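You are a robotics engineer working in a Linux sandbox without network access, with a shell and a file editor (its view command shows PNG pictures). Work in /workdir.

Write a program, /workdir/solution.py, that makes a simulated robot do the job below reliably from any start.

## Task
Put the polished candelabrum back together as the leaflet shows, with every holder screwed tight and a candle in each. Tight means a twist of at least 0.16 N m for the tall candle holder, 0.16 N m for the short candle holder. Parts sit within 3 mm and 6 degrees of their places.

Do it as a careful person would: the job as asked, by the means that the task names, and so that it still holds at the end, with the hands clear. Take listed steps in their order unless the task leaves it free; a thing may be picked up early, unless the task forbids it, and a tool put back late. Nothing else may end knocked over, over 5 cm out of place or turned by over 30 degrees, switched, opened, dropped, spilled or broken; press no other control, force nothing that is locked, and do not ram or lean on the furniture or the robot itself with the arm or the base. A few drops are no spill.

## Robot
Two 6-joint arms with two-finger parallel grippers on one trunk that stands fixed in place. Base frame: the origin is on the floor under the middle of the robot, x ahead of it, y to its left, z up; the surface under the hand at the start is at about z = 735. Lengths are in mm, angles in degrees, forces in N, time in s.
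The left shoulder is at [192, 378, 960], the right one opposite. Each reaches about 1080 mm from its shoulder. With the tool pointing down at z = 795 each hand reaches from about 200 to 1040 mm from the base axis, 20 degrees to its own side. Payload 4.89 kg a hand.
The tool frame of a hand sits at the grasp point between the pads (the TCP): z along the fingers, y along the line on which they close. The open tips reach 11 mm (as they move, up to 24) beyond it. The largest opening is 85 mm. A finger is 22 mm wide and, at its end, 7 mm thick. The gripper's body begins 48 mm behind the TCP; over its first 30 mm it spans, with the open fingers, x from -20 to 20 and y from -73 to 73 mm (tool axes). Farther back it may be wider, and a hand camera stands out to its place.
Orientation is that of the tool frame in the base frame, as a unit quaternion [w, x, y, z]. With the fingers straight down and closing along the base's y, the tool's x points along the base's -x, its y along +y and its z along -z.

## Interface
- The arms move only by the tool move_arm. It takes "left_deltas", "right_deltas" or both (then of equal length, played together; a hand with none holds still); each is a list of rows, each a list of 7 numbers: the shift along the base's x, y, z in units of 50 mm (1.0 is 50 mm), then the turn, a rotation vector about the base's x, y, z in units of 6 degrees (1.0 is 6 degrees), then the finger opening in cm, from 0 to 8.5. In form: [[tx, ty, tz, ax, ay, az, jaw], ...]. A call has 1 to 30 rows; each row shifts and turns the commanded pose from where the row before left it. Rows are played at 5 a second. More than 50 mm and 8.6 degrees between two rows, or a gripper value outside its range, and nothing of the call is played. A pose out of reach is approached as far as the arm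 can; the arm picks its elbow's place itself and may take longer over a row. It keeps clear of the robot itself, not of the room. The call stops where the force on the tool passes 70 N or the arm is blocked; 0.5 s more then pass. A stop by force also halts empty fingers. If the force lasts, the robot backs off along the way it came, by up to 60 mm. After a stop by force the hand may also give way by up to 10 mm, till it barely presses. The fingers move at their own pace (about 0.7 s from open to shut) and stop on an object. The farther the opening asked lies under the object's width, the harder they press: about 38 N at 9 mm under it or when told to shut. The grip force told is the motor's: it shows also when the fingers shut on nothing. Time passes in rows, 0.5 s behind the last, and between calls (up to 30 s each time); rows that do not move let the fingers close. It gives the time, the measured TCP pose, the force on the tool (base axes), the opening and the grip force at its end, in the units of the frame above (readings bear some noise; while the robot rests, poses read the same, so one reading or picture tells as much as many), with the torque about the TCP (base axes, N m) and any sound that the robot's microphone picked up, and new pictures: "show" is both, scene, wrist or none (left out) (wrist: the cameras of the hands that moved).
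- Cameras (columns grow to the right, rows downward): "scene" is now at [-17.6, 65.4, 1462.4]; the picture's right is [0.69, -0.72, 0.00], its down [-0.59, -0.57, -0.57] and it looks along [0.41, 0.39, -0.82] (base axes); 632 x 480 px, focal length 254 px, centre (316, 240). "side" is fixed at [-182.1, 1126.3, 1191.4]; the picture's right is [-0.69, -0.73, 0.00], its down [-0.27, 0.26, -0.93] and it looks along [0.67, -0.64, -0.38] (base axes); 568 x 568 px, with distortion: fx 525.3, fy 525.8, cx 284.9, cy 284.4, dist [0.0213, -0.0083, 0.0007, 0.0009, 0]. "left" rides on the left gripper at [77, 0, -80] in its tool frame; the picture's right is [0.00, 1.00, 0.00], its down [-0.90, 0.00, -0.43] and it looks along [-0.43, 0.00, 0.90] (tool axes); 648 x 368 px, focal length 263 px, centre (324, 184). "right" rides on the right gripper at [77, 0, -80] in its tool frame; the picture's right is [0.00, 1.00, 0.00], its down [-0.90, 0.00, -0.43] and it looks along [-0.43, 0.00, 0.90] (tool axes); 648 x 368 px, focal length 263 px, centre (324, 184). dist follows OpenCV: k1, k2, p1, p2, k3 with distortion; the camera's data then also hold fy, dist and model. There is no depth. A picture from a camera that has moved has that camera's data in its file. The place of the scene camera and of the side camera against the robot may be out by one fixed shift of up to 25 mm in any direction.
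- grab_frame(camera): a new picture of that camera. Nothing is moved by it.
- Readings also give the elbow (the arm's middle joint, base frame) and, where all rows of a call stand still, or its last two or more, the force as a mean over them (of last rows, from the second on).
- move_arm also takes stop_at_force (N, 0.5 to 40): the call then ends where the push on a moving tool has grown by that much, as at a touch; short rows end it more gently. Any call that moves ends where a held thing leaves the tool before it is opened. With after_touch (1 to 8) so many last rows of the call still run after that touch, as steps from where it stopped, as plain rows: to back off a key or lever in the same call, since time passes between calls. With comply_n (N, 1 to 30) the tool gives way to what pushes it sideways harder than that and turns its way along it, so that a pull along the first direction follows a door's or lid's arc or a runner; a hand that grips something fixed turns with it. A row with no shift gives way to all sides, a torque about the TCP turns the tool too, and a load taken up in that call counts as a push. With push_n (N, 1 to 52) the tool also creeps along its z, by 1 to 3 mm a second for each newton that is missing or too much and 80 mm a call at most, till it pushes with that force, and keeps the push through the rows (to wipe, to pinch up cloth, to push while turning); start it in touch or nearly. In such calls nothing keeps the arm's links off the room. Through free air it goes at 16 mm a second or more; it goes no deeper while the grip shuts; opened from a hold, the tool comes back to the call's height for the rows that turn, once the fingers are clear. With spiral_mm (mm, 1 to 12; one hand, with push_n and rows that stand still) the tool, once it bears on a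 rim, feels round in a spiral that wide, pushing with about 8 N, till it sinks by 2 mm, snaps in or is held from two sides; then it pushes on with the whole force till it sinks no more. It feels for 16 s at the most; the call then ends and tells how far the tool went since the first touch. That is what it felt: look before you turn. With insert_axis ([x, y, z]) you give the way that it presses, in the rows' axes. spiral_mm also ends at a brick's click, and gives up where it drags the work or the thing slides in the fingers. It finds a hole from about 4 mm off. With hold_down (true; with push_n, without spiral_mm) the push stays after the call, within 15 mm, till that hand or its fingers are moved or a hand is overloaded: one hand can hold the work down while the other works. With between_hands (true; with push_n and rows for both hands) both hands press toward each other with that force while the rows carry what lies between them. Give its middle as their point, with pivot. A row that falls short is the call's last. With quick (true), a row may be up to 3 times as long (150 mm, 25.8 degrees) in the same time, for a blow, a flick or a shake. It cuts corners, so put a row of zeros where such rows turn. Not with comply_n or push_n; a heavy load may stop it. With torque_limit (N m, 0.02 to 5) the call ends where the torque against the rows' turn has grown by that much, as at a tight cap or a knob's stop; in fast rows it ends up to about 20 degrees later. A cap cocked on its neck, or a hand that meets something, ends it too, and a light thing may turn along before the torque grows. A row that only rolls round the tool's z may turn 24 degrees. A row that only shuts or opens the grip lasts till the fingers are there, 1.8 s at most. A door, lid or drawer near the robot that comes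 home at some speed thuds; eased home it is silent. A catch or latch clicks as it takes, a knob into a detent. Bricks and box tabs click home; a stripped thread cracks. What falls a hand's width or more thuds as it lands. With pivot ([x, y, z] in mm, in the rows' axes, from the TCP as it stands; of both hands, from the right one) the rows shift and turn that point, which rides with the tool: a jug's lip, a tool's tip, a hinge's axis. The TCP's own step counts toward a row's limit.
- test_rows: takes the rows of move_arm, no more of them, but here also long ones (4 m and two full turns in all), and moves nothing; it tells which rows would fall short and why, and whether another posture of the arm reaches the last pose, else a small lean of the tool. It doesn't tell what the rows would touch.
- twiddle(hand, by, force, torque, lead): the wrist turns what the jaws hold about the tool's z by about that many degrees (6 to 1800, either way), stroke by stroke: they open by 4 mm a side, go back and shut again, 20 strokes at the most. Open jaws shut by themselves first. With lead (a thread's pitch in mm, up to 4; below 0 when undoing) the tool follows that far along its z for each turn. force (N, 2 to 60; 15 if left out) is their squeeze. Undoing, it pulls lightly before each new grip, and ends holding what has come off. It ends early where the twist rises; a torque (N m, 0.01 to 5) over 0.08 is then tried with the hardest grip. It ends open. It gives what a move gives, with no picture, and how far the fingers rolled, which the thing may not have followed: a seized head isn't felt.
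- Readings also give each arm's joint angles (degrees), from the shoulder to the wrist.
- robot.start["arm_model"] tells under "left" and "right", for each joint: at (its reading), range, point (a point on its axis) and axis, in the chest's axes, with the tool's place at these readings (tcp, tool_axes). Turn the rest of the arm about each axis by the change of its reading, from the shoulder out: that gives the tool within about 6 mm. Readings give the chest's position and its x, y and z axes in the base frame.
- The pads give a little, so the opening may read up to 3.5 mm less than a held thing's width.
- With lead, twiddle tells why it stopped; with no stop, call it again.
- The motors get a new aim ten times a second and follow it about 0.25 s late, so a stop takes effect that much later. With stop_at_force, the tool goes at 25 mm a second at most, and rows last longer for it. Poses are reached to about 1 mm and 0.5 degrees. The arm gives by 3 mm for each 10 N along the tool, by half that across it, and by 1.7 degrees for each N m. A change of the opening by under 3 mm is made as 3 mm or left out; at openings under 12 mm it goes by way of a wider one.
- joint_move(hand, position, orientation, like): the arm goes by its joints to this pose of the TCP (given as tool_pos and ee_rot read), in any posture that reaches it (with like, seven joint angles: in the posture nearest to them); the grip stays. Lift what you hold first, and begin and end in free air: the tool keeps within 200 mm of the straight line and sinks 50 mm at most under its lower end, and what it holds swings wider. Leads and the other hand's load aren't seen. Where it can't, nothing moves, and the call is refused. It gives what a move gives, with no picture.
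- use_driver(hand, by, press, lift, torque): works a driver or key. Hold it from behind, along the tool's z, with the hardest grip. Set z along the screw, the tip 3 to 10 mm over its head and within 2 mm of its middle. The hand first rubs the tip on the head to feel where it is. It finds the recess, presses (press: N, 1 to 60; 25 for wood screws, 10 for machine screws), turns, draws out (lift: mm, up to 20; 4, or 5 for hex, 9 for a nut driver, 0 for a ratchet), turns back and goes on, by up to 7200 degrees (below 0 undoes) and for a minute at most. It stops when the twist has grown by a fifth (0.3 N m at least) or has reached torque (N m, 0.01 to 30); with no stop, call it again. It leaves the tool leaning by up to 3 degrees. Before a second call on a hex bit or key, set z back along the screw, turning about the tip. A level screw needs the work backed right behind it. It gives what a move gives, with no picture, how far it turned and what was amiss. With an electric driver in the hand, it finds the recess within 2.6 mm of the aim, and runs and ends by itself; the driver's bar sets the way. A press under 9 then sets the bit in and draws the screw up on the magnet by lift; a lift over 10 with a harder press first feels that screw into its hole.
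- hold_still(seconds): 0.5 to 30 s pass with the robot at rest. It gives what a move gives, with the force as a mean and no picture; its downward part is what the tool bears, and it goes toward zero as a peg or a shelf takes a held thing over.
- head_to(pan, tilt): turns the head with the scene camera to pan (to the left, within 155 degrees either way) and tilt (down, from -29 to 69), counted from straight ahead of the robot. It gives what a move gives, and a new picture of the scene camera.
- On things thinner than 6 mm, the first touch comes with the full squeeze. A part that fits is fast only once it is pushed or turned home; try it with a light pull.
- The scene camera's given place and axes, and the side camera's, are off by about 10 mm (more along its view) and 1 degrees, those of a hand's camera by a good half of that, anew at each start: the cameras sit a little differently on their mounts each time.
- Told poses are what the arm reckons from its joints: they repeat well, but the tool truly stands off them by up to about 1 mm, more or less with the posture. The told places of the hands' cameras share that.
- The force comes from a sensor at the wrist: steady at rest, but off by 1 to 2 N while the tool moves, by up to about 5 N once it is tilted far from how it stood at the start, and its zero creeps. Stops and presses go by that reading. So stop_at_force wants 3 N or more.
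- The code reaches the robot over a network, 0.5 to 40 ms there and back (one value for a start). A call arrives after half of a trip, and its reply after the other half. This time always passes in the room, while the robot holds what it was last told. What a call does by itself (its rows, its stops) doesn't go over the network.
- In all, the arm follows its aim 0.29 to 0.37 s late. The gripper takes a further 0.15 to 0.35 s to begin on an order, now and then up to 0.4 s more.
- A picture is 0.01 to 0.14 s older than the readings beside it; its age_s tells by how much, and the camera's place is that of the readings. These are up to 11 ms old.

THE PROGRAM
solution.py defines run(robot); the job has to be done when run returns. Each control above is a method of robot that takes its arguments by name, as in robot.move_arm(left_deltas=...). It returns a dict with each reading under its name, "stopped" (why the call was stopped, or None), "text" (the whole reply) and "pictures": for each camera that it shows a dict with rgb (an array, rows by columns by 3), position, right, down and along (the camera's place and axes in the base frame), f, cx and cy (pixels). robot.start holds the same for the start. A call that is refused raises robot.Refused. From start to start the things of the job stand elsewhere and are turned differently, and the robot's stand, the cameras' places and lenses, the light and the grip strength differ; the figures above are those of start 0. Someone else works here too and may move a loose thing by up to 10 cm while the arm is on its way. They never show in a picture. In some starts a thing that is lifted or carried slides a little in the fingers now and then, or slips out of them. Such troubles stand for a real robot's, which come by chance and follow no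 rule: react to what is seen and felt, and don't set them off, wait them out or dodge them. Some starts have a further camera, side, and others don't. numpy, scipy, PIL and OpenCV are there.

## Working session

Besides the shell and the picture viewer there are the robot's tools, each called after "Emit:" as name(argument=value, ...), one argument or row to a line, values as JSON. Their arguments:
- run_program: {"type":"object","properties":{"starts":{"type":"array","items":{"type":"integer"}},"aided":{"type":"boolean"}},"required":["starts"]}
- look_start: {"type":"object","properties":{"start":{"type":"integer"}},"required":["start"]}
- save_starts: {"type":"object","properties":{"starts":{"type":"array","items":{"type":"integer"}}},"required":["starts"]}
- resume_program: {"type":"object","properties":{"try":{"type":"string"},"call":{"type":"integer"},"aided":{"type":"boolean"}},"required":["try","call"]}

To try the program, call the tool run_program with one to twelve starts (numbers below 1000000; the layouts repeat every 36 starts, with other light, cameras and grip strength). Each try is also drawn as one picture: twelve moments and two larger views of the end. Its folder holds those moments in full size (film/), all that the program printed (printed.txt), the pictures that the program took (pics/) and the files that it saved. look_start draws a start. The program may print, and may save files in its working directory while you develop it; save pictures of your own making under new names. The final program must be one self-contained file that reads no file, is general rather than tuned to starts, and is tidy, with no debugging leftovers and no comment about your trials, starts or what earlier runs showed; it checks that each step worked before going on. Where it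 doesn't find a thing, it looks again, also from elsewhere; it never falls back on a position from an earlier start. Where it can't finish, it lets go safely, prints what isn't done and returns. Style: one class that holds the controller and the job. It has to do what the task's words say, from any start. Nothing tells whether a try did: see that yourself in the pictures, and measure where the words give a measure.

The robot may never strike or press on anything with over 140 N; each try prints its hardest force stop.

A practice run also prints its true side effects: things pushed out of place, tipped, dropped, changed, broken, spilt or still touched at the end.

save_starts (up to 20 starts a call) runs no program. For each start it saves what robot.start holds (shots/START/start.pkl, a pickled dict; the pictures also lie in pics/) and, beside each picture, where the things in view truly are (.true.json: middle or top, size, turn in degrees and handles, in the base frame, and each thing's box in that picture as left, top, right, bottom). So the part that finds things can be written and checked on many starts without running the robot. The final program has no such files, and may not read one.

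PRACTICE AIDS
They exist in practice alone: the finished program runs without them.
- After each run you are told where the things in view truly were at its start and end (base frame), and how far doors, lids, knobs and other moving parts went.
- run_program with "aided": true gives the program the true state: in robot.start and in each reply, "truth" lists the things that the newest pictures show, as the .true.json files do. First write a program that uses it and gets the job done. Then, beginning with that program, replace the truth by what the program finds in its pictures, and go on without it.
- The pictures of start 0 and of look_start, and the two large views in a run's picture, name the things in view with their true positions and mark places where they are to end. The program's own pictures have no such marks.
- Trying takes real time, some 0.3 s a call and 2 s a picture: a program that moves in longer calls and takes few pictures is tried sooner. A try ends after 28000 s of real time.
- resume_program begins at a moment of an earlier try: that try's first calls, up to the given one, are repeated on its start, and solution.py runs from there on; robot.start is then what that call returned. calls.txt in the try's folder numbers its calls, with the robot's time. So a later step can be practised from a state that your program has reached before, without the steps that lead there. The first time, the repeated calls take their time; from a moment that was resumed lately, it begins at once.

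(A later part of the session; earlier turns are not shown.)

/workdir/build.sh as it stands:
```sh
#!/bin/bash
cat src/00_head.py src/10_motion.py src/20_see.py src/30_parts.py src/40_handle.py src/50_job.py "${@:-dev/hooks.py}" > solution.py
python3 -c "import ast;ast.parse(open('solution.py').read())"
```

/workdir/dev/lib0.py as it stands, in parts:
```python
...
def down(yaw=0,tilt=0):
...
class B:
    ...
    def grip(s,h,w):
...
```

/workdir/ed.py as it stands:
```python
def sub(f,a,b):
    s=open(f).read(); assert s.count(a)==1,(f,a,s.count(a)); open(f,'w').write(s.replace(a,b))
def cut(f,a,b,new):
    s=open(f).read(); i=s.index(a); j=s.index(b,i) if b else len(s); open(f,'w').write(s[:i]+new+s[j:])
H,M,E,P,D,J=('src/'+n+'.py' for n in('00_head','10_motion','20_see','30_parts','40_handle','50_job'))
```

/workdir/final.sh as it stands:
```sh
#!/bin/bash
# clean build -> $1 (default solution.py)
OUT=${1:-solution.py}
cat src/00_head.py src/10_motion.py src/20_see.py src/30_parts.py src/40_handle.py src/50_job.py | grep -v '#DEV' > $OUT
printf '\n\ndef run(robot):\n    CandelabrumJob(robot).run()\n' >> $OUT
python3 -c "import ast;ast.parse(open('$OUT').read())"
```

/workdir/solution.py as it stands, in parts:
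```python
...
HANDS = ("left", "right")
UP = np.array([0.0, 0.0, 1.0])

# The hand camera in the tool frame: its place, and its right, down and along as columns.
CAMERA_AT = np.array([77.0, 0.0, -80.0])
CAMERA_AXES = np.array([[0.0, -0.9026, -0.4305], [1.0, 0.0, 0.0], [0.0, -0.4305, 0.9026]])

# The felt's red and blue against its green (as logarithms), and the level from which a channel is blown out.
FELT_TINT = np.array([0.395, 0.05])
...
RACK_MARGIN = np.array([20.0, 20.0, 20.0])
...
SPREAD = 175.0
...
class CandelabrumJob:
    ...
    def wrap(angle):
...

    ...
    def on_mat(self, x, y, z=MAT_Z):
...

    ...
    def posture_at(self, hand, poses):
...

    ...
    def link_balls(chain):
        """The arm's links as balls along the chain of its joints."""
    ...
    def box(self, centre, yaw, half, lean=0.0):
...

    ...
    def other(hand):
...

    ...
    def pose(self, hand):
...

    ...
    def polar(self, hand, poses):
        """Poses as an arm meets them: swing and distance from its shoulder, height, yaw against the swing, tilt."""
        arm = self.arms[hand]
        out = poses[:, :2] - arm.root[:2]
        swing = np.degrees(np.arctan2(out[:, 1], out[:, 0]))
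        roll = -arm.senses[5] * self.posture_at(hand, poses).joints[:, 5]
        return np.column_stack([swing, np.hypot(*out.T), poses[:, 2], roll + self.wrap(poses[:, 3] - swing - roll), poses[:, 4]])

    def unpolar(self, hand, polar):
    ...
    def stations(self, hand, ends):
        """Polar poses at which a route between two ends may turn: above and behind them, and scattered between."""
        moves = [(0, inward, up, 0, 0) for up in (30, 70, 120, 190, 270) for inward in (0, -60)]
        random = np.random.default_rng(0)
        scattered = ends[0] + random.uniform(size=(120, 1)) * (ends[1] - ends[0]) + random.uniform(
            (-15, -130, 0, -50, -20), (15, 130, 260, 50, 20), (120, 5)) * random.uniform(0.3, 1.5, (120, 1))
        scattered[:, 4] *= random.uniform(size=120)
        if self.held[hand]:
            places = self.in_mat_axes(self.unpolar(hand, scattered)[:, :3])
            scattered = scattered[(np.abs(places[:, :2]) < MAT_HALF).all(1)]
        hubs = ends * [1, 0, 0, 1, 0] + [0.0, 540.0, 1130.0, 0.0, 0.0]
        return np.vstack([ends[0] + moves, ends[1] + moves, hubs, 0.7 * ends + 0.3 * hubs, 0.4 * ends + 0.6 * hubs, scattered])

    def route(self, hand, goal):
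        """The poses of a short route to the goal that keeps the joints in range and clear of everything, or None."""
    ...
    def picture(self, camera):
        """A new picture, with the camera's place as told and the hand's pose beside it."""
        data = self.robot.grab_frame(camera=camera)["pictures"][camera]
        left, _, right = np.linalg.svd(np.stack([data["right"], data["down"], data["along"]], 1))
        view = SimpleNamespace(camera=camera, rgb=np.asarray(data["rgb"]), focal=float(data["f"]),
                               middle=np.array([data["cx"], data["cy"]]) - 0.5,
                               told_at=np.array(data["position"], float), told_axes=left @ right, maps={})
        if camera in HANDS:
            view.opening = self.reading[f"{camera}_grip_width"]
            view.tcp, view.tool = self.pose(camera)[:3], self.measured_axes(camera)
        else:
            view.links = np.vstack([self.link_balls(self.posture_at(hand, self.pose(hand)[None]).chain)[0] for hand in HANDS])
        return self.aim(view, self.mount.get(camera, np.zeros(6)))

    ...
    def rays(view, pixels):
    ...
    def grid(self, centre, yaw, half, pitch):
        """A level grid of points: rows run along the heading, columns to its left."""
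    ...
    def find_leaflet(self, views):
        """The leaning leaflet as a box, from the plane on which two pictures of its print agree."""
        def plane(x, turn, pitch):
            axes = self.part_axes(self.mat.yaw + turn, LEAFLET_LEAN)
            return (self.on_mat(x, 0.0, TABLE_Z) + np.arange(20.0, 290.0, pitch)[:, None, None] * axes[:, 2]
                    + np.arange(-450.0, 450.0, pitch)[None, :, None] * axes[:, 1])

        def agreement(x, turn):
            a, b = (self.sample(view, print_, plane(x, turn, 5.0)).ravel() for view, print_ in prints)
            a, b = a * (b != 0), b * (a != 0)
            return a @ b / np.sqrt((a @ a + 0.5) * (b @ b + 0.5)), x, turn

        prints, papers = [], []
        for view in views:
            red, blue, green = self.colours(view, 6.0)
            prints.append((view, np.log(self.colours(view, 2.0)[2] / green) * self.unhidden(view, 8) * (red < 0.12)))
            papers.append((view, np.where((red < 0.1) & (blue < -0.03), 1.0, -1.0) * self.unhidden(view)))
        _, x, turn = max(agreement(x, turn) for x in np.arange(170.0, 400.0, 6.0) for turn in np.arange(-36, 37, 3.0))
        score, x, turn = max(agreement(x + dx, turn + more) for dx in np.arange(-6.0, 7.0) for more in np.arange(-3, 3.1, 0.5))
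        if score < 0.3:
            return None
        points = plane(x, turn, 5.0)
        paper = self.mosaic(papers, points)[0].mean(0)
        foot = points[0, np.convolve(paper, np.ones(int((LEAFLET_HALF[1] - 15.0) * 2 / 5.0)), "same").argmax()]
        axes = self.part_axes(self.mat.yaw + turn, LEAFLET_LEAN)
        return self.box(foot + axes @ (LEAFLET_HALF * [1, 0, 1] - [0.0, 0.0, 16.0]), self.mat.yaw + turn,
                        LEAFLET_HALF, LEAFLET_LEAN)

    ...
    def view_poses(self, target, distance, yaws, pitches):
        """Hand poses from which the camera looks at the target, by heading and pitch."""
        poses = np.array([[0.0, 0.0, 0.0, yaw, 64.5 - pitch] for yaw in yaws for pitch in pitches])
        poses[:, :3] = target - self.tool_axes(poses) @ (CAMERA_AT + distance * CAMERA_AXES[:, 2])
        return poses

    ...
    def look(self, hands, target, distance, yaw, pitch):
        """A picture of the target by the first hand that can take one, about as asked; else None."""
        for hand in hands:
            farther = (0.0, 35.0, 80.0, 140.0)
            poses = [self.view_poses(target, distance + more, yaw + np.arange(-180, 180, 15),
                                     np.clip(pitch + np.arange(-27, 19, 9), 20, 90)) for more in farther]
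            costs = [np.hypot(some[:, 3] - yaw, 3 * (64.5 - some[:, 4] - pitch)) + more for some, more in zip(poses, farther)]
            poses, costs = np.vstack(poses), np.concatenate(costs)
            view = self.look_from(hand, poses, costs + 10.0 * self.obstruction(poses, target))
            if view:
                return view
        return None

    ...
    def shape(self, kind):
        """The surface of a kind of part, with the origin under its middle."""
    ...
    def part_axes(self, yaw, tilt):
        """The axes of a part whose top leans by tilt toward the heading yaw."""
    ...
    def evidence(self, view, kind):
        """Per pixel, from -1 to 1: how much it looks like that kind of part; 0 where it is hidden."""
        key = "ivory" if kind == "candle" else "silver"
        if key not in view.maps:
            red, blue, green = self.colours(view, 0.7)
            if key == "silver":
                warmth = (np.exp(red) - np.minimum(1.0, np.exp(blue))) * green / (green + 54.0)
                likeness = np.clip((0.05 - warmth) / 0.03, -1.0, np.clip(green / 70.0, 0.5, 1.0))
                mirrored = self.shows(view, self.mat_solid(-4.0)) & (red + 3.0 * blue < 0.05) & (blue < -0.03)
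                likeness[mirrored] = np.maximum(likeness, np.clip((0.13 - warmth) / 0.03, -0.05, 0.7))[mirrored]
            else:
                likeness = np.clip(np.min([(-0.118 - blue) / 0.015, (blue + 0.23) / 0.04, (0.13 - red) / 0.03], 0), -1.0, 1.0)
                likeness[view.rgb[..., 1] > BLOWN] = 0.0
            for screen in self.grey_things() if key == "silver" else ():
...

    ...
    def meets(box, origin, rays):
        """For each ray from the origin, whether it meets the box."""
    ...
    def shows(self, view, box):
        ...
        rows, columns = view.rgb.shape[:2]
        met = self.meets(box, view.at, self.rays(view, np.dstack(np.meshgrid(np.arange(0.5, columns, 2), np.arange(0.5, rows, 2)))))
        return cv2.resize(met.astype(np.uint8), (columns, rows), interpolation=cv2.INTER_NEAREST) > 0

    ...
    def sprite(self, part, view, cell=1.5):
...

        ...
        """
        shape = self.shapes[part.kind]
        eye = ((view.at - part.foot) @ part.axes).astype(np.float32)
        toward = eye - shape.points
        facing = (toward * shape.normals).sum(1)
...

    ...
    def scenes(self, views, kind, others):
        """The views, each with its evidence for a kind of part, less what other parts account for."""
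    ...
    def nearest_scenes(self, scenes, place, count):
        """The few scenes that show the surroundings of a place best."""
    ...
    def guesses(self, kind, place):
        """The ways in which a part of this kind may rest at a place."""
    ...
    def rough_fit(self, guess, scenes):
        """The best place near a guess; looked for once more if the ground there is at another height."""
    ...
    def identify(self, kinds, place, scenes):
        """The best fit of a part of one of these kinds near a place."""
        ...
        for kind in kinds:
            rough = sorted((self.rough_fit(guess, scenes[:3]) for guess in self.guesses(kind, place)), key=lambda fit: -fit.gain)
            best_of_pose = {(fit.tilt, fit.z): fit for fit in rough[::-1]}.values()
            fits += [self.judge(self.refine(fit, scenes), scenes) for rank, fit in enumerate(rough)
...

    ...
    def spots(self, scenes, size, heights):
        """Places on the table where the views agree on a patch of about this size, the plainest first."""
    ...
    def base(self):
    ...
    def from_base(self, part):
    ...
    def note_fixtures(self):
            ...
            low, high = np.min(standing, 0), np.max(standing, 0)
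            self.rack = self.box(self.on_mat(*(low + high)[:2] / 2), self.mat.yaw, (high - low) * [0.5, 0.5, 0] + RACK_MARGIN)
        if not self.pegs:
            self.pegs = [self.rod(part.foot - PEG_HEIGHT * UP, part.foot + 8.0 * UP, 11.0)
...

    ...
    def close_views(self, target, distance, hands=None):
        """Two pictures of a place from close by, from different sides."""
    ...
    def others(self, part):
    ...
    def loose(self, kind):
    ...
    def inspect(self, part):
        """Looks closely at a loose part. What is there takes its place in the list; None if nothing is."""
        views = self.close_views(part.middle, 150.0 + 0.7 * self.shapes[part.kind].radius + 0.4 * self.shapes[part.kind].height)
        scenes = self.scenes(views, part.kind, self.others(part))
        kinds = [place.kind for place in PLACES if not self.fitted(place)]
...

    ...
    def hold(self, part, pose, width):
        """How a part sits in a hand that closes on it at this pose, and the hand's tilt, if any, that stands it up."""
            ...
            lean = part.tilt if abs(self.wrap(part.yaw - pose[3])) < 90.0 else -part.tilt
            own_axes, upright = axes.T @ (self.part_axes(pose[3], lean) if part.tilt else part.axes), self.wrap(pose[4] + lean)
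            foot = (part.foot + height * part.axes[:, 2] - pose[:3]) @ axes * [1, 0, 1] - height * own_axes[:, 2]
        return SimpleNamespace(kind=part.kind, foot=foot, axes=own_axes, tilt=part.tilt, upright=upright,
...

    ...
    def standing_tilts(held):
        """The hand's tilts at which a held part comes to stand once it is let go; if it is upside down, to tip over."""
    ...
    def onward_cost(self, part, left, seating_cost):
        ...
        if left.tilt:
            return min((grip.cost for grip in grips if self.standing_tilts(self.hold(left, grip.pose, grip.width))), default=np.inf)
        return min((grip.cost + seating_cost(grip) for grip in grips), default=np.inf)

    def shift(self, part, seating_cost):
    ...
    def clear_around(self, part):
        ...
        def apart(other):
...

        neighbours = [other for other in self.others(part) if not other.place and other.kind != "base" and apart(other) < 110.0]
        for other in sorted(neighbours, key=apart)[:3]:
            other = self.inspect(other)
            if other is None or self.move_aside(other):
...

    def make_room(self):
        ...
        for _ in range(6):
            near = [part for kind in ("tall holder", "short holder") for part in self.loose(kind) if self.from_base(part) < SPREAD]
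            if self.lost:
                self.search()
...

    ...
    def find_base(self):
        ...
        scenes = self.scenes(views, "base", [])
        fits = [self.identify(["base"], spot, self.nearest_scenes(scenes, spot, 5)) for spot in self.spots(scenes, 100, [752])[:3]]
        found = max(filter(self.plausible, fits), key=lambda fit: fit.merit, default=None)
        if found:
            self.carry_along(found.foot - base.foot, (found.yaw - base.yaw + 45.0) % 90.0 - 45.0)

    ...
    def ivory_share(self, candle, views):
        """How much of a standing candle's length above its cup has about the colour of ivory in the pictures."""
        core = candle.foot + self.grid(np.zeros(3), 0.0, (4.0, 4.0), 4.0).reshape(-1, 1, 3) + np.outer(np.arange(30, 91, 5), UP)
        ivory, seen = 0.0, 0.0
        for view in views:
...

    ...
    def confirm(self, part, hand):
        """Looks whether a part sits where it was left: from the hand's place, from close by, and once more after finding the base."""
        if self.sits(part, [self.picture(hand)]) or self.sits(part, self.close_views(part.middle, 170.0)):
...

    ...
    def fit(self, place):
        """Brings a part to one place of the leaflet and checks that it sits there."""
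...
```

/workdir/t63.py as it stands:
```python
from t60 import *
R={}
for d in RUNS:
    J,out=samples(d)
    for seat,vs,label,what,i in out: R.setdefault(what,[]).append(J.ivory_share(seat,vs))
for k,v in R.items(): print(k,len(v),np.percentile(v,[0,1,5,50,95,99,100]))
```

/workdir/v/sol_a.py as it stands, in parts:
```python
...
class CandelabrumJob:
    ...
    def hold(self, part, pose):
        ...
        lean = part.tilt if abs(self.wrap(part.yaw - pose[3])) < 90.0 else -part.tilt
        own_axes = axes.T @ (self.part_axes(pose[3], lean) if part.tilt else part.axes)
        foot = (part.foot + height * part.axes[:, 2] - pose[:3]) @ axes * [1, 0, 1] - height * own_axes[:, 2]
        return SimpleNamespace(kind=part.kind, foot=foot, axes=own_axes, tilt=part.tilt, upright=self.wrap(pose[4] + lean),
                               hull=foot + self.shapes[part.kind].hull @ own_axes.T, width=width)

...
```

```bash
cd /workdir && python3 - <<'EOF'
from ed import *
sub(M,'''        return np.column_stack([swing, np.hypot(*out.T), poses[:, 2], roll + self.wrap(poses[:, 3] - swing - roll), poses[:, 4]])
''','''        yaw = roll + self.wrap(poses[:, 3] - swing - roll)
        return np.column_stack([swing, np.hypot(*out.T), poses[:, 2], yaw, poses[:, 4]])
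''')
sub(M,'''        return np.vstack([ends[0] + moves, ends[1] + moves, hubs, 0.7 * ends + 0.3 * hubs, 0.4 * ends + 0.6 * hubs, scattered])
''','''        return np.vstack([ends[0] + moves, ends[1] + moves, hubs,
                          0.7 * ends + 0.3 * hubs, 0.4 * ends + 0.6 * hubs, scattered])
''')
sub(E,'''            view.links = np.vstack([self.link_balls(self.posture_at(hand, self.pose(hand)[None]).chain)[0] for hand in HANDS])
''','''            chains = [self.posture_at(hand, self.pose(hand)[None]).chain for hand in HANDS]
            view.links = np.vstack([self.link_balls(chain)[0] for chain in chains])
''')
sub(E,'''        score, x, turn = max(agreement(x + dx, turn + more) for dx in np.arange(-6.0, 7.0) for more in np.arange(-3, 3.1, 0.5))
''','''        score, x, turn = max(agreement(x + dx, turn + more)
                             for dx in np.arange(-6.0, 7.0) for more in np.arange(-3, 3.1, 0.5))
''')
sub(E,'''            costs = [np.hypot(some[:, 3] - yaw, 3 * (64.5 - some[:, 4] - pitch)) + more for some, more in zip(poses, farther)]
''','''            costs = [np.hypot(some[:, 3] - yaw, 3 * (CAMERA_PITCH - some[:, 4] - pitch)) + more
                     for some, more in zip(poses, farther)]
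''')
sub(E,'yaw, 64.5 - pitch]','yaw, CAMERA_PITCH - pitch]')
sub(H,'''# The hand camera in the tool frame: its place, and its right, down and along as columns.
''','''# The hand camera in the tool frame: its place; its right, down and along as columns; and how
# steeply it looks down when the fingers point straight down.
''')
sub(H,'''[0.0, -0.4305, 0.9026]])
''','''[0.0, -0.4305, 0.9026]])
CAMERA_PITCH = 64.5
''')
sub(P,'''                likeness = np.clip(np.min([(-0.118 - blue) / 0.015, (blue + 0.23) / 0.04, (0.13 - red) / 0.03], 0), -1.0, 1.0)
''','''                bounds = [(-0.118 - blue) / 0.015, (blue + 0.23) / 0.04, (0.13 - red) / 0.03]
                likeness = np.clip(np.min(bounds, 0), -1.0, 1.0)
''')
sub(P,'''        met = self.meets(box, view.at, self.rays(view, np.dstack(np.meshgrid(np.arange(0.5, columns, 2), np.arange(0.5, rows, 2)))))
''','''        pixels = np.dstack(np.meshgrid(np.arange(0.5, columns, 2), np.arange(0.5, rows, 2)))
        met = self.meets(box, view.at, self.rays(view, pixels))
''')
sub(P,'''            rough = sorted((self.rough_fit(guess, scenes[:3]) for guess in self.guesses(kind, place)), key=lambda fit: -fit.gain)
''','''            rough = [self.rough_fit(guess, scenes[:3]) for guess in self.guesses(kind, place)]
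            rough.sort(key=lambda fit: -fit.gain)
''')
sub(P,'''            self.rack = self.box(self.on_mat(*(low + high)[:2] / 2), self.mat.yaw, (high - low) * [0.5, 0.5, 0] + RACK_MARGIN)
''','''            half = (high - low) * [0.5, 0.5, 0] + RACK_MARGIN
            self.rack = self.box(self.on_mat(*(low + high)[:2] / 2), self.mat.yaw, half)
''')
sub(D,'''        views = self.close_views(part.middle, 150.0 + 0.7 * self.shapes[part.kind].radius + 0.4 * self.shapes[part.kind].height)
''','''        shape = self.shapes[part.kind]
        views = self.close_views(part.middle, 150.0 + 0.7 * shape.radius + 0.4 * shape.height)
''')
sub(D,'''            own_axes, upright = axes.T @ (self.part_axes(pose[3], lean) if part.tilt else part.axes), self.wrap(pose[4] + lean)
''','''            own_axes = axes.T @ (self.part_axes(pose[3], lean) if part.tilt else part.axes)
            upright = self.wrap(pose[4] + lean)
''')
sub(D,'''            return min((grip.cost for grip in grips if self.standing_tilts(self.hold(left, grip.pose, grip.width))), default=np.inf)
''','''            return min((grip.cost for grip in grips if self.standing_tilts(self.hold(left, grip.pose, grip.width))),
                       default=np.inf)
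''')
sub(D,'''        neighbours = [other for other in self.others(part) if not other.place and other.kind != "base" and apart(other) < 110.0]
''','''        neighbours = [other for other in self.others(part)
                      if not other.place and other.kind != "base" and apart(other) < 110.0]
''')
sub(D,'''            near = [part for kind in ("tall holder", "short holder") for part in self.loose(kind) if self.from_base(part) < SPREAD]
''','''            near = [part for part in self.loose("tall holder") + self.loose("short holder") if self.from_base(part) < SPREAD]
''')
sub(D,'''            near = [part for part in self.loose("tall holder") + self.loose("short holder") if self.from_base(part) < SPREAD]
''','''            holders = self.loose("tall holder") + self.loose("short holder")
            near = [part for part in holders if self.from_base(part) < SPREAD]
''')
sub(J,'''        fits = [self.identify(["base"], spot, self.nearest_scenes(scenes, spot, 5)) for spot in self.spots(scenes, 100, [752])[:3]]
''','''        fits = [self.identify(["base"], spot, self.nearest_scenes(scenes, spot, 5))
                for spot in self.spots(scenes, 100, [752])[:3]]
''')
sub(J,'''        core = candle.foot + self.grid(np.zeros(3), 0.0, (4.0, 4.0), 4.0).reshape(-1, 1, 3) + np.outer(np.arange(30, 91, 5), UP)
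''','''        core = self.grid(candle.foot, 0.0, (4.0, 4.0), 4.0).reshape(-1, 1, 3) + np.outer(np.arange(30, 91, 5), UP)
''')
sub(J,'"""Looks whether a part sits where it was left: from the hand\'s place, from close by, and once more after finding the base."""','"""Looks whether a part sits where it was left: from the hand\'s place, from close by, then after finding the base."""')
sub(J,'"""Looks whether a part sits where it was left: from the hand\'s place, from close by, then after finding the base."""','"""Looks whether a part sits where it was left: from where the hand is, close by, and after finding the base."""')
EOF
./build.sh && python3 t63.py && python3 t54.py 2005 && ./final.sh && python3 lint.py && cp solution.py final_v1.py && md5sum solution.py
```

```text
hand 225 [0.99 1.   1.   1.   1.   1.   1.  ]
empty 225 [0.   0.   0.   0.   0.12 0.21 0.24]
wide 331 [0. 0. 0. 1. 1. 1. 1.]
close 69 [0.97 0.97 0.98 1.   1.   1.   1.  ]
2005 25 missing [] wrong [] extra ['short holder@[  57. -153.] t87 561'] weakest 561 13s
fields never read []
max line 124 over 130: 0
[]
['print(f"Stopped: {trouble}.")', 'print("Not done: " + ", ".join(undone) + "." if undone else "The candelabrum is put together.")']
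de1578e7d7d8a855957300cd124506ea  solution.py
```

Emit:
run_program(
  starts=[3024,3025,3026,3027,3028,3029,3030,3031,3032,3033,3034,3035],
  aided=false,
)

```text
start 3024: the program ran to its end; ended at 1854 s after 629 calls; force stops 0; side effects: none; picture: runs/041_start3024/film.png
truly, at the start (base frame, mm): fluted column middle [310.0, 513.0, 772.0], turned -16.0 degrees; round collar middle [312.0, 369.0, 753.0], turned 10.0 degrees; candelabrum branch middle [495.0, 722.0, 766.0], turned -45.0 degrees; drip pan middle [335.0, 262.0, 758.0], turned -90.0 degrees; drip pan middle [335.0, 177.0, 758.0], turned -90.0 degrees; drip pan middle [420.0, 262.0, 758.0], turned -90.0 degrees; drip pan middle [420.0, 177.0, 758.0], turned -90.0 degrees; ivory candle middle [550.0, 347.0, 793.0], turned -90.0 degrees; ivory candle middle [550.0, 287.0, 793.0], turned -90.0 degrees; ivory candle middle [550.0, 227.0, 793.0], turned -90.0 degrees; ivory candle middle [550.0, 167.0, 793.0], turned -90.0 degrees; ivory candle middle [550.0, 107.0, 793.0], turned -90.0 degrees; tall candle holder middle [669.0, 240.0, 749.0], turned 140.0 degrees; short candle holder middle [335.0, 637.0, 762.0], turned 0.0 degrees; short candle holder middle [304.0, 839.0, 758.0], turned -170.0 degrees; short candle holder middle [335.0, 787.0, 762.0], turned 0.0 degrees
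truly, at the end (base frame, mm): fluted column middle [425.0, 448.0, 802.0], turned -22.0 degrees; round collar middle [424.0, 447.0, 841.0], turned 9.0 degrees; candelabrum branch middle [425.0, 447.0, 858.0], turned -1.0 degrees; drip pan middle [425.0, 539.0, 876.0], turned -61.0 degrees; drip pan middle [424.0, 355.0, 876.0], turned -91.0 degrees; drip pan middle [517.0, 445.0, 876.0], turned -75.0 degrees; drip pan middle [332.0, 448.0, 876.0], turned -46.0 degrees; ivory candle middle [516.0, 446.0, 940.0], turned -90.0 degrees; ivory candle middle [426.0, 539.0, 940.0], turned -60.0 degrees; ivory candle middle [332.0, 448.0, 940.0], turned -45.0 degrees; ivory candle middle [423.0, 355.0, 940.0], turned -75.0 degrees; ivory candle middle [425.0, 447.0, 955.0], turned -60.0 degrees; tall candle holder middle [424.0, 447.0, 901.0], turned 76.0 degrees; short candle holder middle [517.0, 446.0, 893.0], turned -37.0 degrees; short candle holder middle [333.0, 448.0, 893.0], turned 109.0 degrees; short candle holder middle [426.0, 539.0, 893.0], turned -24.0 degrees
The candelabrum is put together.

start 3025: the program ran to its end; ended at 1756 s after 546 calls; force stops 0; side effects: none; picture: runs/041_start3025/film.png
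truly, at the start (base frame, mm): fluted column middle [691.0, -73.0, 772.0], turned 75.0 degrees; round collar middle [863.0, -12.0, 753.0], turned -29.0 degrees; candelabrum branch middle [1002.0, 161.0, 766.0], turned -90.0 degrees; drip pan middle [564.0, -52.0, 758.0], turned -135.0 degrees; drip pan middle [503.0, -112.0, 758.0], turned -135.0 degrees; drip pan middle [624.0, -112.0, 758.0], turned -135.0 degrees; drip pan middle [564.0, -172.0, 758.0], turned -135.0 degrees; ivory candle middle [776.0, -144.0, 793.0], turned -135.0 degrees; ivory candle middle [733.0, -186.0, 793.0], turned -135.0 degrees; ivory candle middle [691.0, -228.0, 793.0], turned -135.0 degrees; ivory candle middle [648.0, -271.0, 793.0], turned -135.0 degrees; ivory candle middle [606.0, -313.0, 793.0], turned -135.0 degrees; tall candle holder middle [735.0, 172.0, 756.0], turned -141.0 degrees; short candle holder middle [829.0, 214.0, 762.0], turned -45.0 degrees; short candle holder middle [882.0, 267.0, 762.0], turned -45.0 degrees; short candle holder middle [947.0, 374.0, 758.0], turned 34.0 degrees
truly, at the end (base frame, mm): fluted column middle [758.0, 16.0, 802.0], turned 74.0 degrees; round collar middle [758.0, 16.0, 841.0], turned -14.0 degrees; candelabrum branch middle [759.0, 17.0, 858.0], turned -46.0 degrees; drip pan middle [695.0, 82.0, 876.0], turned -136.0 degrees; drip pan middle [823.0, -49.0, 876.0], turned -135.0 degrees; drip pan middle [825.0, 81.0, 876.0], turned -136.0 degrees; drip pan middle [693.0, -47.0, 876.0], turned -135.0 degrees; ivory candle middle [825.0, 81.0, 940.0], turned -135.0 degrees; ivory candle middle [694.0, 83.0, 940.0], turned -134.0 degrees; ivory candle middle [692.0, -47.0, 940.0], turned -135.0 degrees; ivory candle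 middle [822.0, -49.0, 940.0], turned -135.0 degrees; ivory candle middle [758.0, 16.0, 955.0], turned -135.0 degrees; tall candle holder middle [759.0, 16.0, 901.0], turned 29.0 degrees; short candle holder middle [825.0, 81.0, 893.0], turned -71.0 degrees; short candle holder middle [695.0, 83.0, 893.0], turned -72.0 degrees; short candle holder middle [693.0, -47.0, 893.0], turned 51.0 degrees
The candelabrum is put together.

start 3026: the program ran to its end; ended at 1990 s after 645 calls; force stops 0; side effects: none; picture: runs/041_start3026/film.png
truly, at the start (base frame, mm): fluted column middle [675.0, 14.0, 772.0], turned -166.0 degrees; round collar middle [862.0, -157.0, 753.0], turned -87.0 degrees; candelabrum branch middle [1015.0, -14.0, 766.0], turned -48.0 degrees; drip pan middle [564.0, -122.0, 758.0], turned -135.0 degrees; drip pan middle [504.0, -182.0, 758.0], turned -135.0 degrees; drip pan middle [624.0, -182.0, 758.0], turned -135.0 degrees; drip pan middle [564.0, -242.0, 758.0], turned -135.0 degrees; ivory candle middle [776.0, -214.0, 793.0], turned -135.0 degrees; ivory candle middle [733.0, -256.0, 793.0], turned -135.0 degrees; ivory candle middle [691.0, -299.0, 793.0], turned -135.0 degrees; ivory candle middle [649.0, -341.0, 793.0], turned -135.0 degrees; ivory candle middle [606.0, -384.0, 793.0], turned -135.0 degrees; tall candle holder middle [622.0, -292.0, 757.0], turned 14.0 degrees; short candle holder middle [875.0, 167.0, 758.0], turned 140.0 degrees; short candle holder middle [876.0, 239.0, 758.0], turned 44.0 degrees; short candle holder middle [872.0, 85.0, 758.0], turned 167.0 degrees
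truly, at the end (base frame, mm): fluted column middle [758.0, -54.0, 802.0], turned -167.0 degrees; round collar middle [758.0, -54.0, 841.0], turned -88.0 degrees; candelabrum branch middle [758.0, -54.0, 858.0], turned -46.0 degrees; drip pan middle [694.0, 12.0, 876.0], turned -136.0 degrees; drip pan middle [822.0, -119.0, 876.0], turned -136.0 degrees; drip pan middle [825.0, 11.0, 876.0], turned -136.0 degrees; drip pan middle [693.0, -117.0, 876.0], turned -136.0 degrees; ivory candle middle [824.0, 10.0, 940.0], turned -135.0 degrees; ivory candle middle [694.0, 11.0, 940.0], turned -135.0 degrees; ivory candle middle [692.0, -118.0, 940.0], turned -135.0 degrees; ivory candle middle [822.0, -121.0, 940.0], turned -135.0 degrees; ivory candle middle [758.0, -54.0, 955.0], turned -135.0 degrees; tall candle holder middle [758.0, -54.0, 901.0], turned 139.0 degrees; short candle holder middle [825.0, 10.0, 893.0], turned 80.0 degrees; short candle holder middle [694.0, 12.0, 893.0], turned 40.0 degrees; short candle holder middle [822.0, -120.0, 893.0], turned 67.0 degrees
The candelabrum is put together.

start 3027: the program ran to its end; ended at 1816 s after 550 calls; force stops 0; side effects: none; picture: runs/041_start3027/film.png
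truly, at the start (base frame, mm): fluted column middle [626.0, 141.0, 772.0], turned 90.0 degrees; round collar middle [628.0, -293.0, 753.0], turned 85.0 degrees; candelabrum branch middle [909.0, 146.0, 766.0], turned 144.0 degrees; drip pan middle [457.0, -87.0, 758.0], turned -135.0 degrees; drip pan middle [397.0, -147.0, 758.0], turned -135.0 degrees; drip pan middle [518.0, -147.0, 758.0], turned -135.0 degrees; drip pan middle [457.0, -207.0, 758.0], turned -135.0 degrees; ivory candle middle [670.0, -179.0, 793.0], turned -135.0 degrees; ivory candle middle [627.0, -221.0, 793.0], turned -135.0 degrees; ivory candle middle [585.0, -264.0, 793.0], turned -135.0 degrees; ivory candle middle [542.0, -306.0, 793.0], turned -135.0 degrees; ivory candle middle [500.0, -349.0, 793.0], turned -135.0 degrees; tall candle holder middle [801.0, -202.0, 749.0], turned 50.0 degrees; short candle holder middle [763.0, 62.0, 758.0], turned 37.0 degrees; short candle holder middle [776.0, 231.0, 762.0], turned -45.0 degrees; short candle holder middle [780.0, 330.0, 754.0], turned 148.0 degrees
truly, at the end (base frame, mm): fluted column middle [652.0, -19.0, 802.0], turned 90.0 degrees; round collar middle [652.0, -19.0, 841.0], turned 100.0 degrees; candelabrum branch middle [652.0, -19.0, 858.0], turned 135.0 degrees; drip pan middle [587.0, 46.0, 876.0], turned -135.0 degrees; drip pan middle [718.0, -84.0, 876.0], turned -135.0 degrees; drip pan middle [718.0, 46.0, 876.0], turned -135.0 degrees; drip pan middle [588.0, -84.0, 876.0], turned -135.0 degrees; ivory candle middle [717.0, 46.0, 940.0], turned -136.0 degrees; ivory candle middle [587.0, 46.0, 940.0], turned -135.0 degrees; ivory candle middle [587.0, -84.0, 940.0], turned -135.0 degrees; ivory candle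 middle [718.0, -84.0, 940.0], turned -135.0 degrees; ivory candle middle [652.0, -19.0, 955.0], turned -135.0 degrees; tall candle holder middle [652.0, -19.0, 901.0], turned -137.0 degrees; short candle holder middle [717.0, 46.0, 893.0], turned 107.0 degrees; short candle holder middle [718.0, -84.0, 893.0], turned -72.0 degrees; short candle holder middle [588.0, -85.0, 893.0], turned 105.0 degrees
The candelabrum is put together.

start 3028: the program ran to its end; ended at 1922 s after 613 calls; force stops 0; side effects: none; picture: runs/041_start3028/film.png
truly, at the start (base frame, mm): fluted column middle [858.0, 57.0, 772.0], turned 3.0 degrees; round collar middle [730.0, 50.0, 753.0], turned -90.0 degrees; candelabrum branch middle [1080.0, 120.0, 766.0], turned 37.0 degrees; drip pan middle [599.0, -87.0, 758.0], turned -135.0 degrees; drip pan middle [539.0, -147.0, 758.0], turned -135.0 degrees; drip pan middle [659.0, -147.0, 758.0], turned -135.0 degrees; drip pan middle [599.0, -207.0, 758.0], turned -135.0 degrees; ivory candle middle [811.0, -179.0, 793.0], turned -135.0 degrees; ivory candle middle [769.0, -221.0, 793.0], turned -135.0 degrees; ivory candle middle [726.0, -264.0, 793.0], turned -135.0 degrees; ivory candle middle [684.0, -306.0, 793.0], turned -135.0 degrees; ivory candle middle [641.0, -349.0, 793.0], turned -135.0 degrees; tall candle holder middle [757.0, 148.0, 752.0], turned 144.0 degrees; short candle holder middle [833.0, 148.0, 758.0], turned 130.0 degrees; short candle holder middle [935.0, 192.0, 758.0], turned 155.0 degrees; short candle holder middle [921.0, 283.0, 758.0], turned 115.0 degrees
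truly, at the end (base frame, mm): fluted column middle [794.0, -20.0, 802.0], turned 4.0 degrees; round collar middle [793.0, -21.0, 841.0], turned -96.0 degrees; candelabrum branch middle [793.0, -21.0, 858.0], turned 45.0 degrees; drip pan middle [729.0, 44.0, 876.0], turned -136.0 degrees; drip pan middle [858.0, -86.0, 876.0], turned -136.0 degrees; drip pan middle [857.0, 44.0, 876.0], turned -135.0 degrees; drip pan middle [728.0, -86.0, 876.0], turned -135.0 degrees; ivory candle middle [859.0, 44.0, 940.0], turned -135.0 degrees; ivory candle middle [729.0, 44.0, 940.0], turned -135.0 degrees; ivory candle middle [728.0, -86.0, 940.0], turned -135.0 degrees; ivory candle middle [858.0, -86.0, 940.0], turned -135.0 degrees; ivory candle middle [793.0, -21.0, 955.0], turned -135.0 degrees; tall candle holder middle [793.0, -20.0, 901.0], turned 29.0 degrees; short candle holder middle [859.0, 44.0, 893.0], turned 56.0 degrees; short candle holder middle [728.0, -85.0, 893.0], turned 59.0 degrees; short candle holder middle [728.0, 45.0, 893.0], turned 61.0 degrees
The candelabrum is put together.

start 3029: the program ran to its end; ended at 1732 s after 573 calls; force stops 0; side effects: none; picture: runs/041_start3029/film.png
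truly, at the start (base frame, mm): fluted column middle [564.0, 11.0, 772.0], turned 80.0 degrees; round collar middle [920.0, -220.0, 745.0], turned 63.0 degrees; candelabrum branch middle [824.0, 207.0, 766.0], turned 104.0 degrees; drip pan middle [585.0, -238.0, 758.0], turned -90.0 degrees; drip pan middle [585.0, -323.0, 758.0], turned -90.0 degrees; drip pan middle [670.0, -238.0, 758.0], turned -90.0 degrees; drip pan middle [670.0, -323.0, 758.0], turned -90.0 degrees; ivory candle middle [800.0, -153.0, 793.0], turned -90.0 degrees; ivory candle middle [800.0, -213.0, 793.0], turned -90.0 degrees; ivory candle middle [800.0, -273.0, 793.0], turned -90.0 degrees; ivory candle middle [800.0, -333.0, 793.0], turned -90.0 degrees; ivory candle middle [800.0, -393.0, 793.0], turned -90.0 degrees; tall candle holder middle [586.0, -153.0, 757.0], turned -123.0 degrees; short candle holder middle [624.0, 99.0, 758.0], turned 81.0 degrees; short candle holder middle [637.0, 254.0, 758.0], turned 151.0 degrees; short candle holder middle [583.0, 332.0, 758.0], turned -121.0 degrees
truly, at the end (base frame, mm): fluted column middle [676.0, -52.0, 802.0], turned 79.0 degrees; round collar middle [675.0, -52.0, 841.0], turned 78.0 degrees; candelabrum branch middle [675.0, -53.0, 858.0], turned 89.0 degrees; drip pan middle [676.0, 39.0, 876.0], turned -106.0 degrees; drip pan middle [675.0, -144.0, 876.0], turned -91.0 degrees; drip pan middle [767.0, -53.0, 876.0], turned -90.0 degrees; drip pan middle [583.0, -52.0, 876.0], turned -90.0 degrees; ivory candle middle [767.0, -53.0, 940.0], turned -90.0 degrees; ivory candle middle [676.0, 40.0, 940.0], turned -76.0 degrees; ivory candle middle [584.0, -52.0, 940.0], turned -75.0 degrees; ivory candle middle [674.0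, -145.0, 940.0], turned -90.0 degrees; ivory candle middle [675.0, -52.0, 955.0], turned -90.0 degrees; tall candle holder middle [675.0, -53.0, 901.0], turned 158.0 degrees; short candle holder middle [767.0, -54.0, 893.0], turned -53.0 degrees; short candle holder middle [583.0, -52.0, 893.0], turned 114.0 degrees; short candle holder middle [676.0, 39.0, 893.0], turned 9.0 degrees
The candelabrum is put together.

start 3030: the program ran to its end; ended at 1904 s after 591 calls; force stops 0; side effects: none; picture: runs/041_start3030/film.png
truly, at the start (base frame, mm): fluted column middle [626.0, 2.0, 772.0], turned -120.0 degrees; round collar middle [658.0, 203.0, 745.0], turned -165.0 degrees; candelabrum branch middle [967.0, 196.0, 766.0], turned -90.0 degrees; drip pan middle [528.0, -16.0, 758.0], turned -135.0 degrees; drip pan middle [468.0, -76.0, 758.0], turned -135.0 degrees; drip pan middle [588.0, -76.0, 758.0], turned -135.0 degrees; drip pan middle [528.0, -136.0, 758.0], turned -135.0 degrees; ivory candle middle [740.0, -108.0, 793.0], turned -135.0 degrees; ivory candle middle [698.0, -150.0, 793.0], turned -135.0 degrees; ivory candle middle [656.0, -193.0, 793.0], turned -135.0 degrees; ivory candle middle [613.0, -235.0, 793.0], turned -135.0 degrees; ivory candle middle [571.0, -278.0, 793.0], turned -135.0 degrees; tall candle holder middle [666.0, -65.0, 757.0], turned 139.0 degrees; short candle holder middle [759.0, 272.0, 758.0], turned -178.0 degrees; short candle holder middle [823.0, 330.0, 758.0], turned 117.0 degrees; short candle holder middle [899.0, 355.0, 762.0], turned -45.0 degrees
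truly, at the end (base frame, mm): fluted column middle [724.0, 52.0, 802.0], turned -120.0 degrees; round collar middle [724.0, 51.0, 841.0], turned -165.0 degrees; candelabrum branch middle [724.0, 52.0, 858.0], turned -45.0 degrees; drip pan middle [659.0, 117.0, 876.0], turned -136.0 degrees; drip pan middle [789.0, -12.0, 876.0], turned -136.0 degrees; drip pan middle [790.0, 117.0, 876.0], turned -135.0 degrees; drip pan middle [660.0, -13.0, 876.0], turned -135.0 degrees; ivory candle middle [789.0, 117.0, 940.0], turned -135.0 degrees; ivory candle middle [660.0, 117.0, 940.0], turned -135.0 degrees; ivory candle middle [658.0, -13.0, 940.0], turned -135.0 degrees; ivory candle middle [788.0, -14.0, 940.0], turned -135.0 degrees; ivory candle middle [724.0, 52.0, 955.0], turned -135.0 degrees; tall candle holder middle [723.0, 52.0, 901.0], turned 114.0 degrees; short candle holder middle [659.0, -13.0, 893.0], turned 132.0 degrees; short candle holder middle [659.0, 117.0, 893.0], turned 117.0 degrees; short candle holder middle [789.0, 117.0, 893.0], turned -78.0 degrees
The candelabrum is put together.

start 3031: the program ran to its end; ended at 1799 s after 623 calls; force stops 0; side effects: none; picture: runs/041_start3031/film.png
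truly, at the start (base frame, mm): fluted column middle [732.0, 297.0, 764.0], turned -170.0 degrees; round collar middle [771.0, 226.0, 745.0], turned 173.0 degrees; candelabrum branch middle [640.0, 580.0, 766.0], turned -128.0 degrees; drip pan middle [435.0, 162.0, 758.0], turned -90.0 degrees; drip pan middle [435.0, 77.0, 758.0], turned -90.0 degrees; drip pan middle [520.0, 162.0, 758.0], turned -90.0 degrees; drip pan middle [520.0, 77.0, 758.0], turned -90.0 degrees; ivory candle middle [650.0, 247.0, 793.0], turned -90.0 degrees; ivory candle middle [650.0, 187.0, 793.0], turned -90.0 degrees; ivory candle middle [650.0, 127.0, 793.0], turned -90.0 degrees; ivory candle middle [650.0, 67.0, 793.0], turned -90.0 degrees; ivory candle middle [650.0, 7.0, 793.0], turned -90.0 degrees; tall candle holder middle [730.0, 362.0, 752.0], turned -59.0 degrees; short candle holder middle [435.0, 537.0, 762.0], turned 0.0 degrees; short candle holder middle [441.0, 621.0, 758.0], turned -128.0 degrees; short candle holder middle [400.0, 725.0, 758.0], turned -175.0 degrees
truly, at the end (base frame, mm): fluted column middle [526.0, 350.0, 802.0], turned -171.0 degrees; round collar middle [526.0, 349.0, 841.0], turned 173.0 degrees; candelabrum branch middle [526.0, 349.0, 858.0], turned -90.0 degrees; drip pan middle [526.0, 441.0, 876.0], turned -61.0 degrees; drip pan middle [527.0, 258.0, 876.0], turned -76.0 degrees; drip pan middle [619.0, 350.0, 876.0], turned -90.0 degrees; drip pan middle [434.0, 350.0, 876.0], turned -75.0 degrees; ivory candle middle [619.0, 349.0, 940.0], turned -90.0 degrees; ivory candle middle [527.0, 441.0, 940.0], turned -60.0 degrees; ivory candle middle [434.0, 350.0, 940.0], turned -75.0 degrees; ivory candle middle [527.0, 258.0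, 940.0], turned -90.0 degrees; ivory candle middle [526.0, 349.0, 955.0], turned -59.0 degrees; tall candle holder middle [526.0, 349.0, 901.0], turned 65.0 degrees; short candle holder middle [618.0, 349.0, 893.0], turned -25.0 degrees; short candle holder middle [526.0, 257.0, 893.0], turned 165.0 degrees; short candle holder middle [526.0, 441.0, 893.0], turned 159.0 degrees
The candelabrum is put together.

start 3032: the program ran to its end; ended at 1846 s after 616 calls; force stops 0; side effects: none; picture: runs/041_start3032/film.png
truly, at the start (base frame, mm): fluted column middle [359.0, 410.0, 772.0], turned -56.0 degrees; round collar middle [589.0, 377.0, 753.0], turned 15.0 degrees; candelabrum branch middle [548.0, 643.0, 766.0], turned -68.0 degrees; drip pan middle [385.0, 212.0, 758.0], turned -90.0 degrees; drip pan middle [385.0, 127.0, 758.0], turned -90.0 degrees; drip pan middle [470.0, 212.0, 758.0], turned -90.0 degrees; drip pan middle [470.0, 127.0, 758.0], turned -90.0 degrees; ivory candle middle [600.0, 297.0, 793.0], turned -90.0 degrees; ivory candle middle [600.0, 237.0, 793.0], turned -90.0 degrees; ivory candle middle [600.0, 177.0, 793.0], turned -90.0 degrees; ivory candle middle [600.0, 117.0, 793.0], turned -90.0 degrees; ivory candle middle [600.0, 57.0, 793.0], turned -90.0 degrees; tall candle holder middle [694.0, 293.0, 749.0], turned -172.0 degrees; short candle holder middle [357.0, 658.0, 758.0], turned -73.0 degrees; short candle holder middle [362.0, 524.0, 758.0], turned 136.0 degrees; short candle holder middle [345.0, 774.0, 758.0], turned -140.0 degrees
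truly, at the end (base frame, mm): fluted column middle [476.0, 398.0, 802.0], turned -57.0 degrees; round collar middle [476.0, 398.0, 841.0], turned 15.0 degrees; candelabrum branch middle [476.0, 398.0, 858.0], turned -91.0 degrees; drip pan middle [478.0, 490.0, 876.0], turned -60.0 degrees; drip pan middle [475.0, 306.0, 876.0], turned -76.0 degrees; drip pan middle [568.0, 397.0, 876.0], turned -91.0 degrees; drip pan middle [384.0, 399.0, 876.0], turned -46.0 degrees; ivory candle middle [569.0, 396.0, 940.0], turned -90.0 degrees; ivory candle middle [477.0, 490.0, 940.0], turned -60.0 degrees; ivory candle middle [385.0, 400.0, 940.0], turned -60.0 degrees; ivory candle middle [475.0, 306.0, 940.0], turned -89.0 degrees; ivory candle middle [477.0, 398.0, 955.0], turned -60.0 degrees; tall candle holder middle [476.0, 398.0, 901.0], turned 126.0 degrees; short candle holder middle [384.0, 399.0, 893.0], turned 130.0 degrees; short candle holder middle [568.0, 396.0, 893.0], turned 140.0 degrees; short candle holder middle [478.0, 490.0, 893.0], turned 168.0 degrees
The candelabrum is put together.

start 3033: the program ran to its end; ended at 712 s after 251 calls; force stops 0; side effects: none; picture: runs/041_start3033/film.png
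truly, at the start (base frame, mm): fluted column middle [610.0, 15.0, 772.0], turned 135.0 degrees; round collar middle [640.0, -78.0, 753.0], turned -148.0 degrees; candelabrum branch middle [1026.0, 87.0, 766.0], turned -35.0 degrees; drip pan middle [528.0, -87.0, 758.0], turned -135.0 degrees; drip pan middle [468.0, -147.0, 758.0], turned -135.0 degrees; drip pan middle [588.0, -147.0, 758.0], turned -135.0 degrees; drip pan middle [528.0, -207.0, 758.0], turned -135.0 degrees; ivory candle middle [740.0, -179.0, 793.0], turned -135.0 degrees; ivory candle middle [698.0, -221.0, 793.0], turned -135.0 degrees; ivory candle middle [656.0, -263.0, 793.0], turned -135.0 degrees; ivory candle middle [613.0, -306.0, 793.0], turned -135.0 degrees; ivory candle middle [571.0, -348.0, 793.0], turned -135.0 degrees; tall candle holder middle [499.0, -28.0, 753.0], turned 135.0 degrees; short candle holder middle [778.0, 189.0, 758.0], turned 126.0 degrees; short candle holder middle [846.0, 232.0, 762.0], turned -45.0 degrees; short candle holder middle [901.0, 309.0, 758.0], turned -117.0 degrees
truly, at the end (base frame, mm): fluted column middle [718.0, -19.0, 802.0], turned 138.0 degrees; round collar middle [719.0, -19.0, 841.0], turned -179.0 degrees; candelabrum branch middle [718.0, -19.0, 858.0], turned -48.0 degrees; drip pan middle [655.0, 50.0, 876.0], turned -135.0 degrees; drip pan middle [468.0, -147.0, 758.0], turned -135.0 degrees; drip pan middle [785.0, 42.0, 876.0], turned -138.0 degrees; drip pan middle [528.0, -207.0, 758.0], turned -135.0 degrees; ivory candle middle [740.0, -179.0, 793.0], turned -135.0 degrees; ivory candle middle [698.0, -221.0, 793.0], turned -135.0 degrees; ivory candle middle [656.0, -263.0, 793.0], turned -135.0 degrees;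 ivory candle middle [613.0, -306.0, 793.0], turned -135.0 degrees; ivory candle middle [571.0, -348.0, 793.0], turned -135.0 degrees; tall candle holder middle [718.0, -19.0, 901.0], turned 112.0 degrees; short candle holder middle [779.0, 190.0, 758.0], turned 66.0 degrees; short candle holder middle [846.0, 232.0, 762.0], turned -45.0 degrees; short candle holder middle [900.0, 310.0, 758.0], turned -175.0 degrees
Stopped: there is no room to set the pan down.
Not done: pan, pan, pan, short holder, short holder, short holder, short holder, candle, candle, candle, candle, candle.

start 3034: the program ran to its end; ended at 1935 s after 610 calls; force stops 0; side effects: none; picture: runs/041_start3034/film.png
truly, at the start (base frame, mm): fluted column middle [671.0, -163.0, 772.0], turned 116.0 degrees; round collar middle [666.0, 127.0, 749.0], turned 48.0 degrees; candelabrum branch middle [970.0, 44.0, 766.0], turned 75.0 degrees; drip pan middle [528.0, -87.0, 758.0], turned -135.0 degrees; drip pan middle [468.0, -147.0, 758.0], turned -135.0 degrees; drip pan middle [588.0, -147.0, 758.0], turned -135.0 degrees; drip pan middle [528.0, -207.0, 758.0], turned -135.0 degrees; ivory candle middle [740.0, -179.0, 793.0], turned -135.0 degrees; ivory candle middle [698.0, -221.0, 793.0], turned -135.0 degrees; ivory candle middle [655.0, -264.0, 793.0], turned -135.0 degrees; ivory candle middle [613.0, -306.0, 793.0], turned -135.0 degrees; ivory candle middle [571.0, -349.0, 793.0], turned -135.0 degrees; tall candle holder middle [787.0, -148.0, 757.0], turned -24.0 degrees; short candle holder middle [754.0, 148.0, 758.0], turned -163.0 degrees; short candle holder middle [886.0, 200.0, 758.0], turned 26.0 degrees; short candle holder middle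 [879.0, 316.0, 758.0], turned -150.0 degrees
truly, at the end (base frame, mm): fluted column middle [723.0, -19.0, 802.0], turned 116.0 degrees; round collar middle [723.0, -19.0, 841.0], turned 6.0 degrees; candelabrum branch middle [722.0, -19.0, 858.0], turned 135.0 degrees; drip pan middle [657.0, 46.0, 876.0], turned -134.0 degrees; drip pan middle [787.0, -84.0, 876.0], turned -134.0 degrees; drip pan middle [787.0, 46.0, 876.0], turned -134.0 degrees; drip pan middle [658.0, -83.0, 876.0], turned -135.0 degrees; ivory candle middle [787.0, 46.0, 940.0], turned -135.0 degrees; ivory candle middle [657.0, 47.0, 940.0], turned -135.0 degrees; ivory candle middle [658.0, -84.0, 940.0], turned -135.0 degrees; ivory candle middle [787.0, -85.0, 940.0], turned -135.0 degrees; ivory candle middle [723.0, -20.0, 955.0], turned -135.0 degrees; tall candle holder middle [722.0, -19.0, 901.0], turned 42.0 degrees; short candle holder middle [787.0, 46.0, 893.0], turned 160.0 degrees; short candle holder middle [657.0, -84.0, 893.0], turned 18.0 degrees; short candle holder middle [787.0, -84.0, 893.0], turned 36.0 degrees
The candelabrum is put together.

start 3035: the program ran to its end; ended at 1895 s after 587 calls; force stops 0; side effects: none; picture: runs/041_start3035/film.png
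truly, at the start (base frame, mm): fluted column middle [884.0, -41.0, 772.0], turned -47.0 degrees; round collar middle [629.0, 178.0, 745.0], turned -46.0 degrees; candelabrum branch middle [1032.0, 150.0, 766.0], turned 42.0 degrees; drip pan middle [528.0, -16.0, 758.0], turned -135.0 degrees; drip pan middle [468.0, -76.0, 758.0], turned -135.0 degrees; drip pan middle [588.0, -76.0, 758.0], turned -135.0 degrees; drip pan middle [528.0, -136.0, 758.0], turned -135.0 degrees; ivory candle middle [740.0, -108.0, 793.0], turned -135.0 degrees; ivory candle middle [698.0, -150.0, 793.0], turned -135.0 degrees; ivory candle middle [656.0, -193.0, 793.0], turned -135.0 degrees; ivory candle middle [613.0, -235.0, 793.0], turned -135.0 degrees; ivory candle middle [571.0, -278.0, 793.0], turned -135.0 degrees; tall candle holder middle [667.0, -51.0, 757.0], turned 171.0 degrees; short candle holder middle [752.0, 230.0, 758.0], turned 125.0 degrees; short candle holder middle [846.0, 302.0, 762.0], turned -45.0 degrees; short candle holder middle [899.0, 355.0, 762.0], turned -45.0 degrees
truly, at the end (base frame, mm): fluted column middle [723.0, 50.0, 802.0], turned -48.0 degrees; round collar middle [722.0, 50.0, 841.0], turned -48.0 degrees; candelabrum branch middle [722.0, 50.0, 858.0], turned 44.0 degrees; drip pan middle [658.0, 116.0, 876.0], turned -136.0 degrees; drip pan middle [786.0, -16.0, 876.0], turned -136.0 degrees; drip pan middle [789.0, 114.0, 876.0], turned -136.0 degrees; drip pan middle [656.0, -14.0, 876.0], turned -136.0 degrees; ivory candle middle [789.0, 114.0, 940.0], turned -135.0 degrees; ivory candle middle [658.0, 116.0, 940.0], turned -135.0 degrees; ivory candle middle [656.0, -14.0, 940.0], turned -135.0 degrees; ivory candle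 middle [786.0, -17.0, 940.0], turned -135.0 degrees; ivory candle middle [722.0, 50.0, 955.0], turned -135.0 degrees; tall candle holder middle [722.0, 50.0, 901.0], turned 82.0 degrees; short candle holder middle [656.0, -14.0, 893.0], turned 161.0 degrees; short candle holder middle [788.0, 114.0, 893.0], turned -64.0 degrees; short candle holder middle [658.0, 116.0, 893.0], turned -79.0 degrees
The candelabrum is put together.
```

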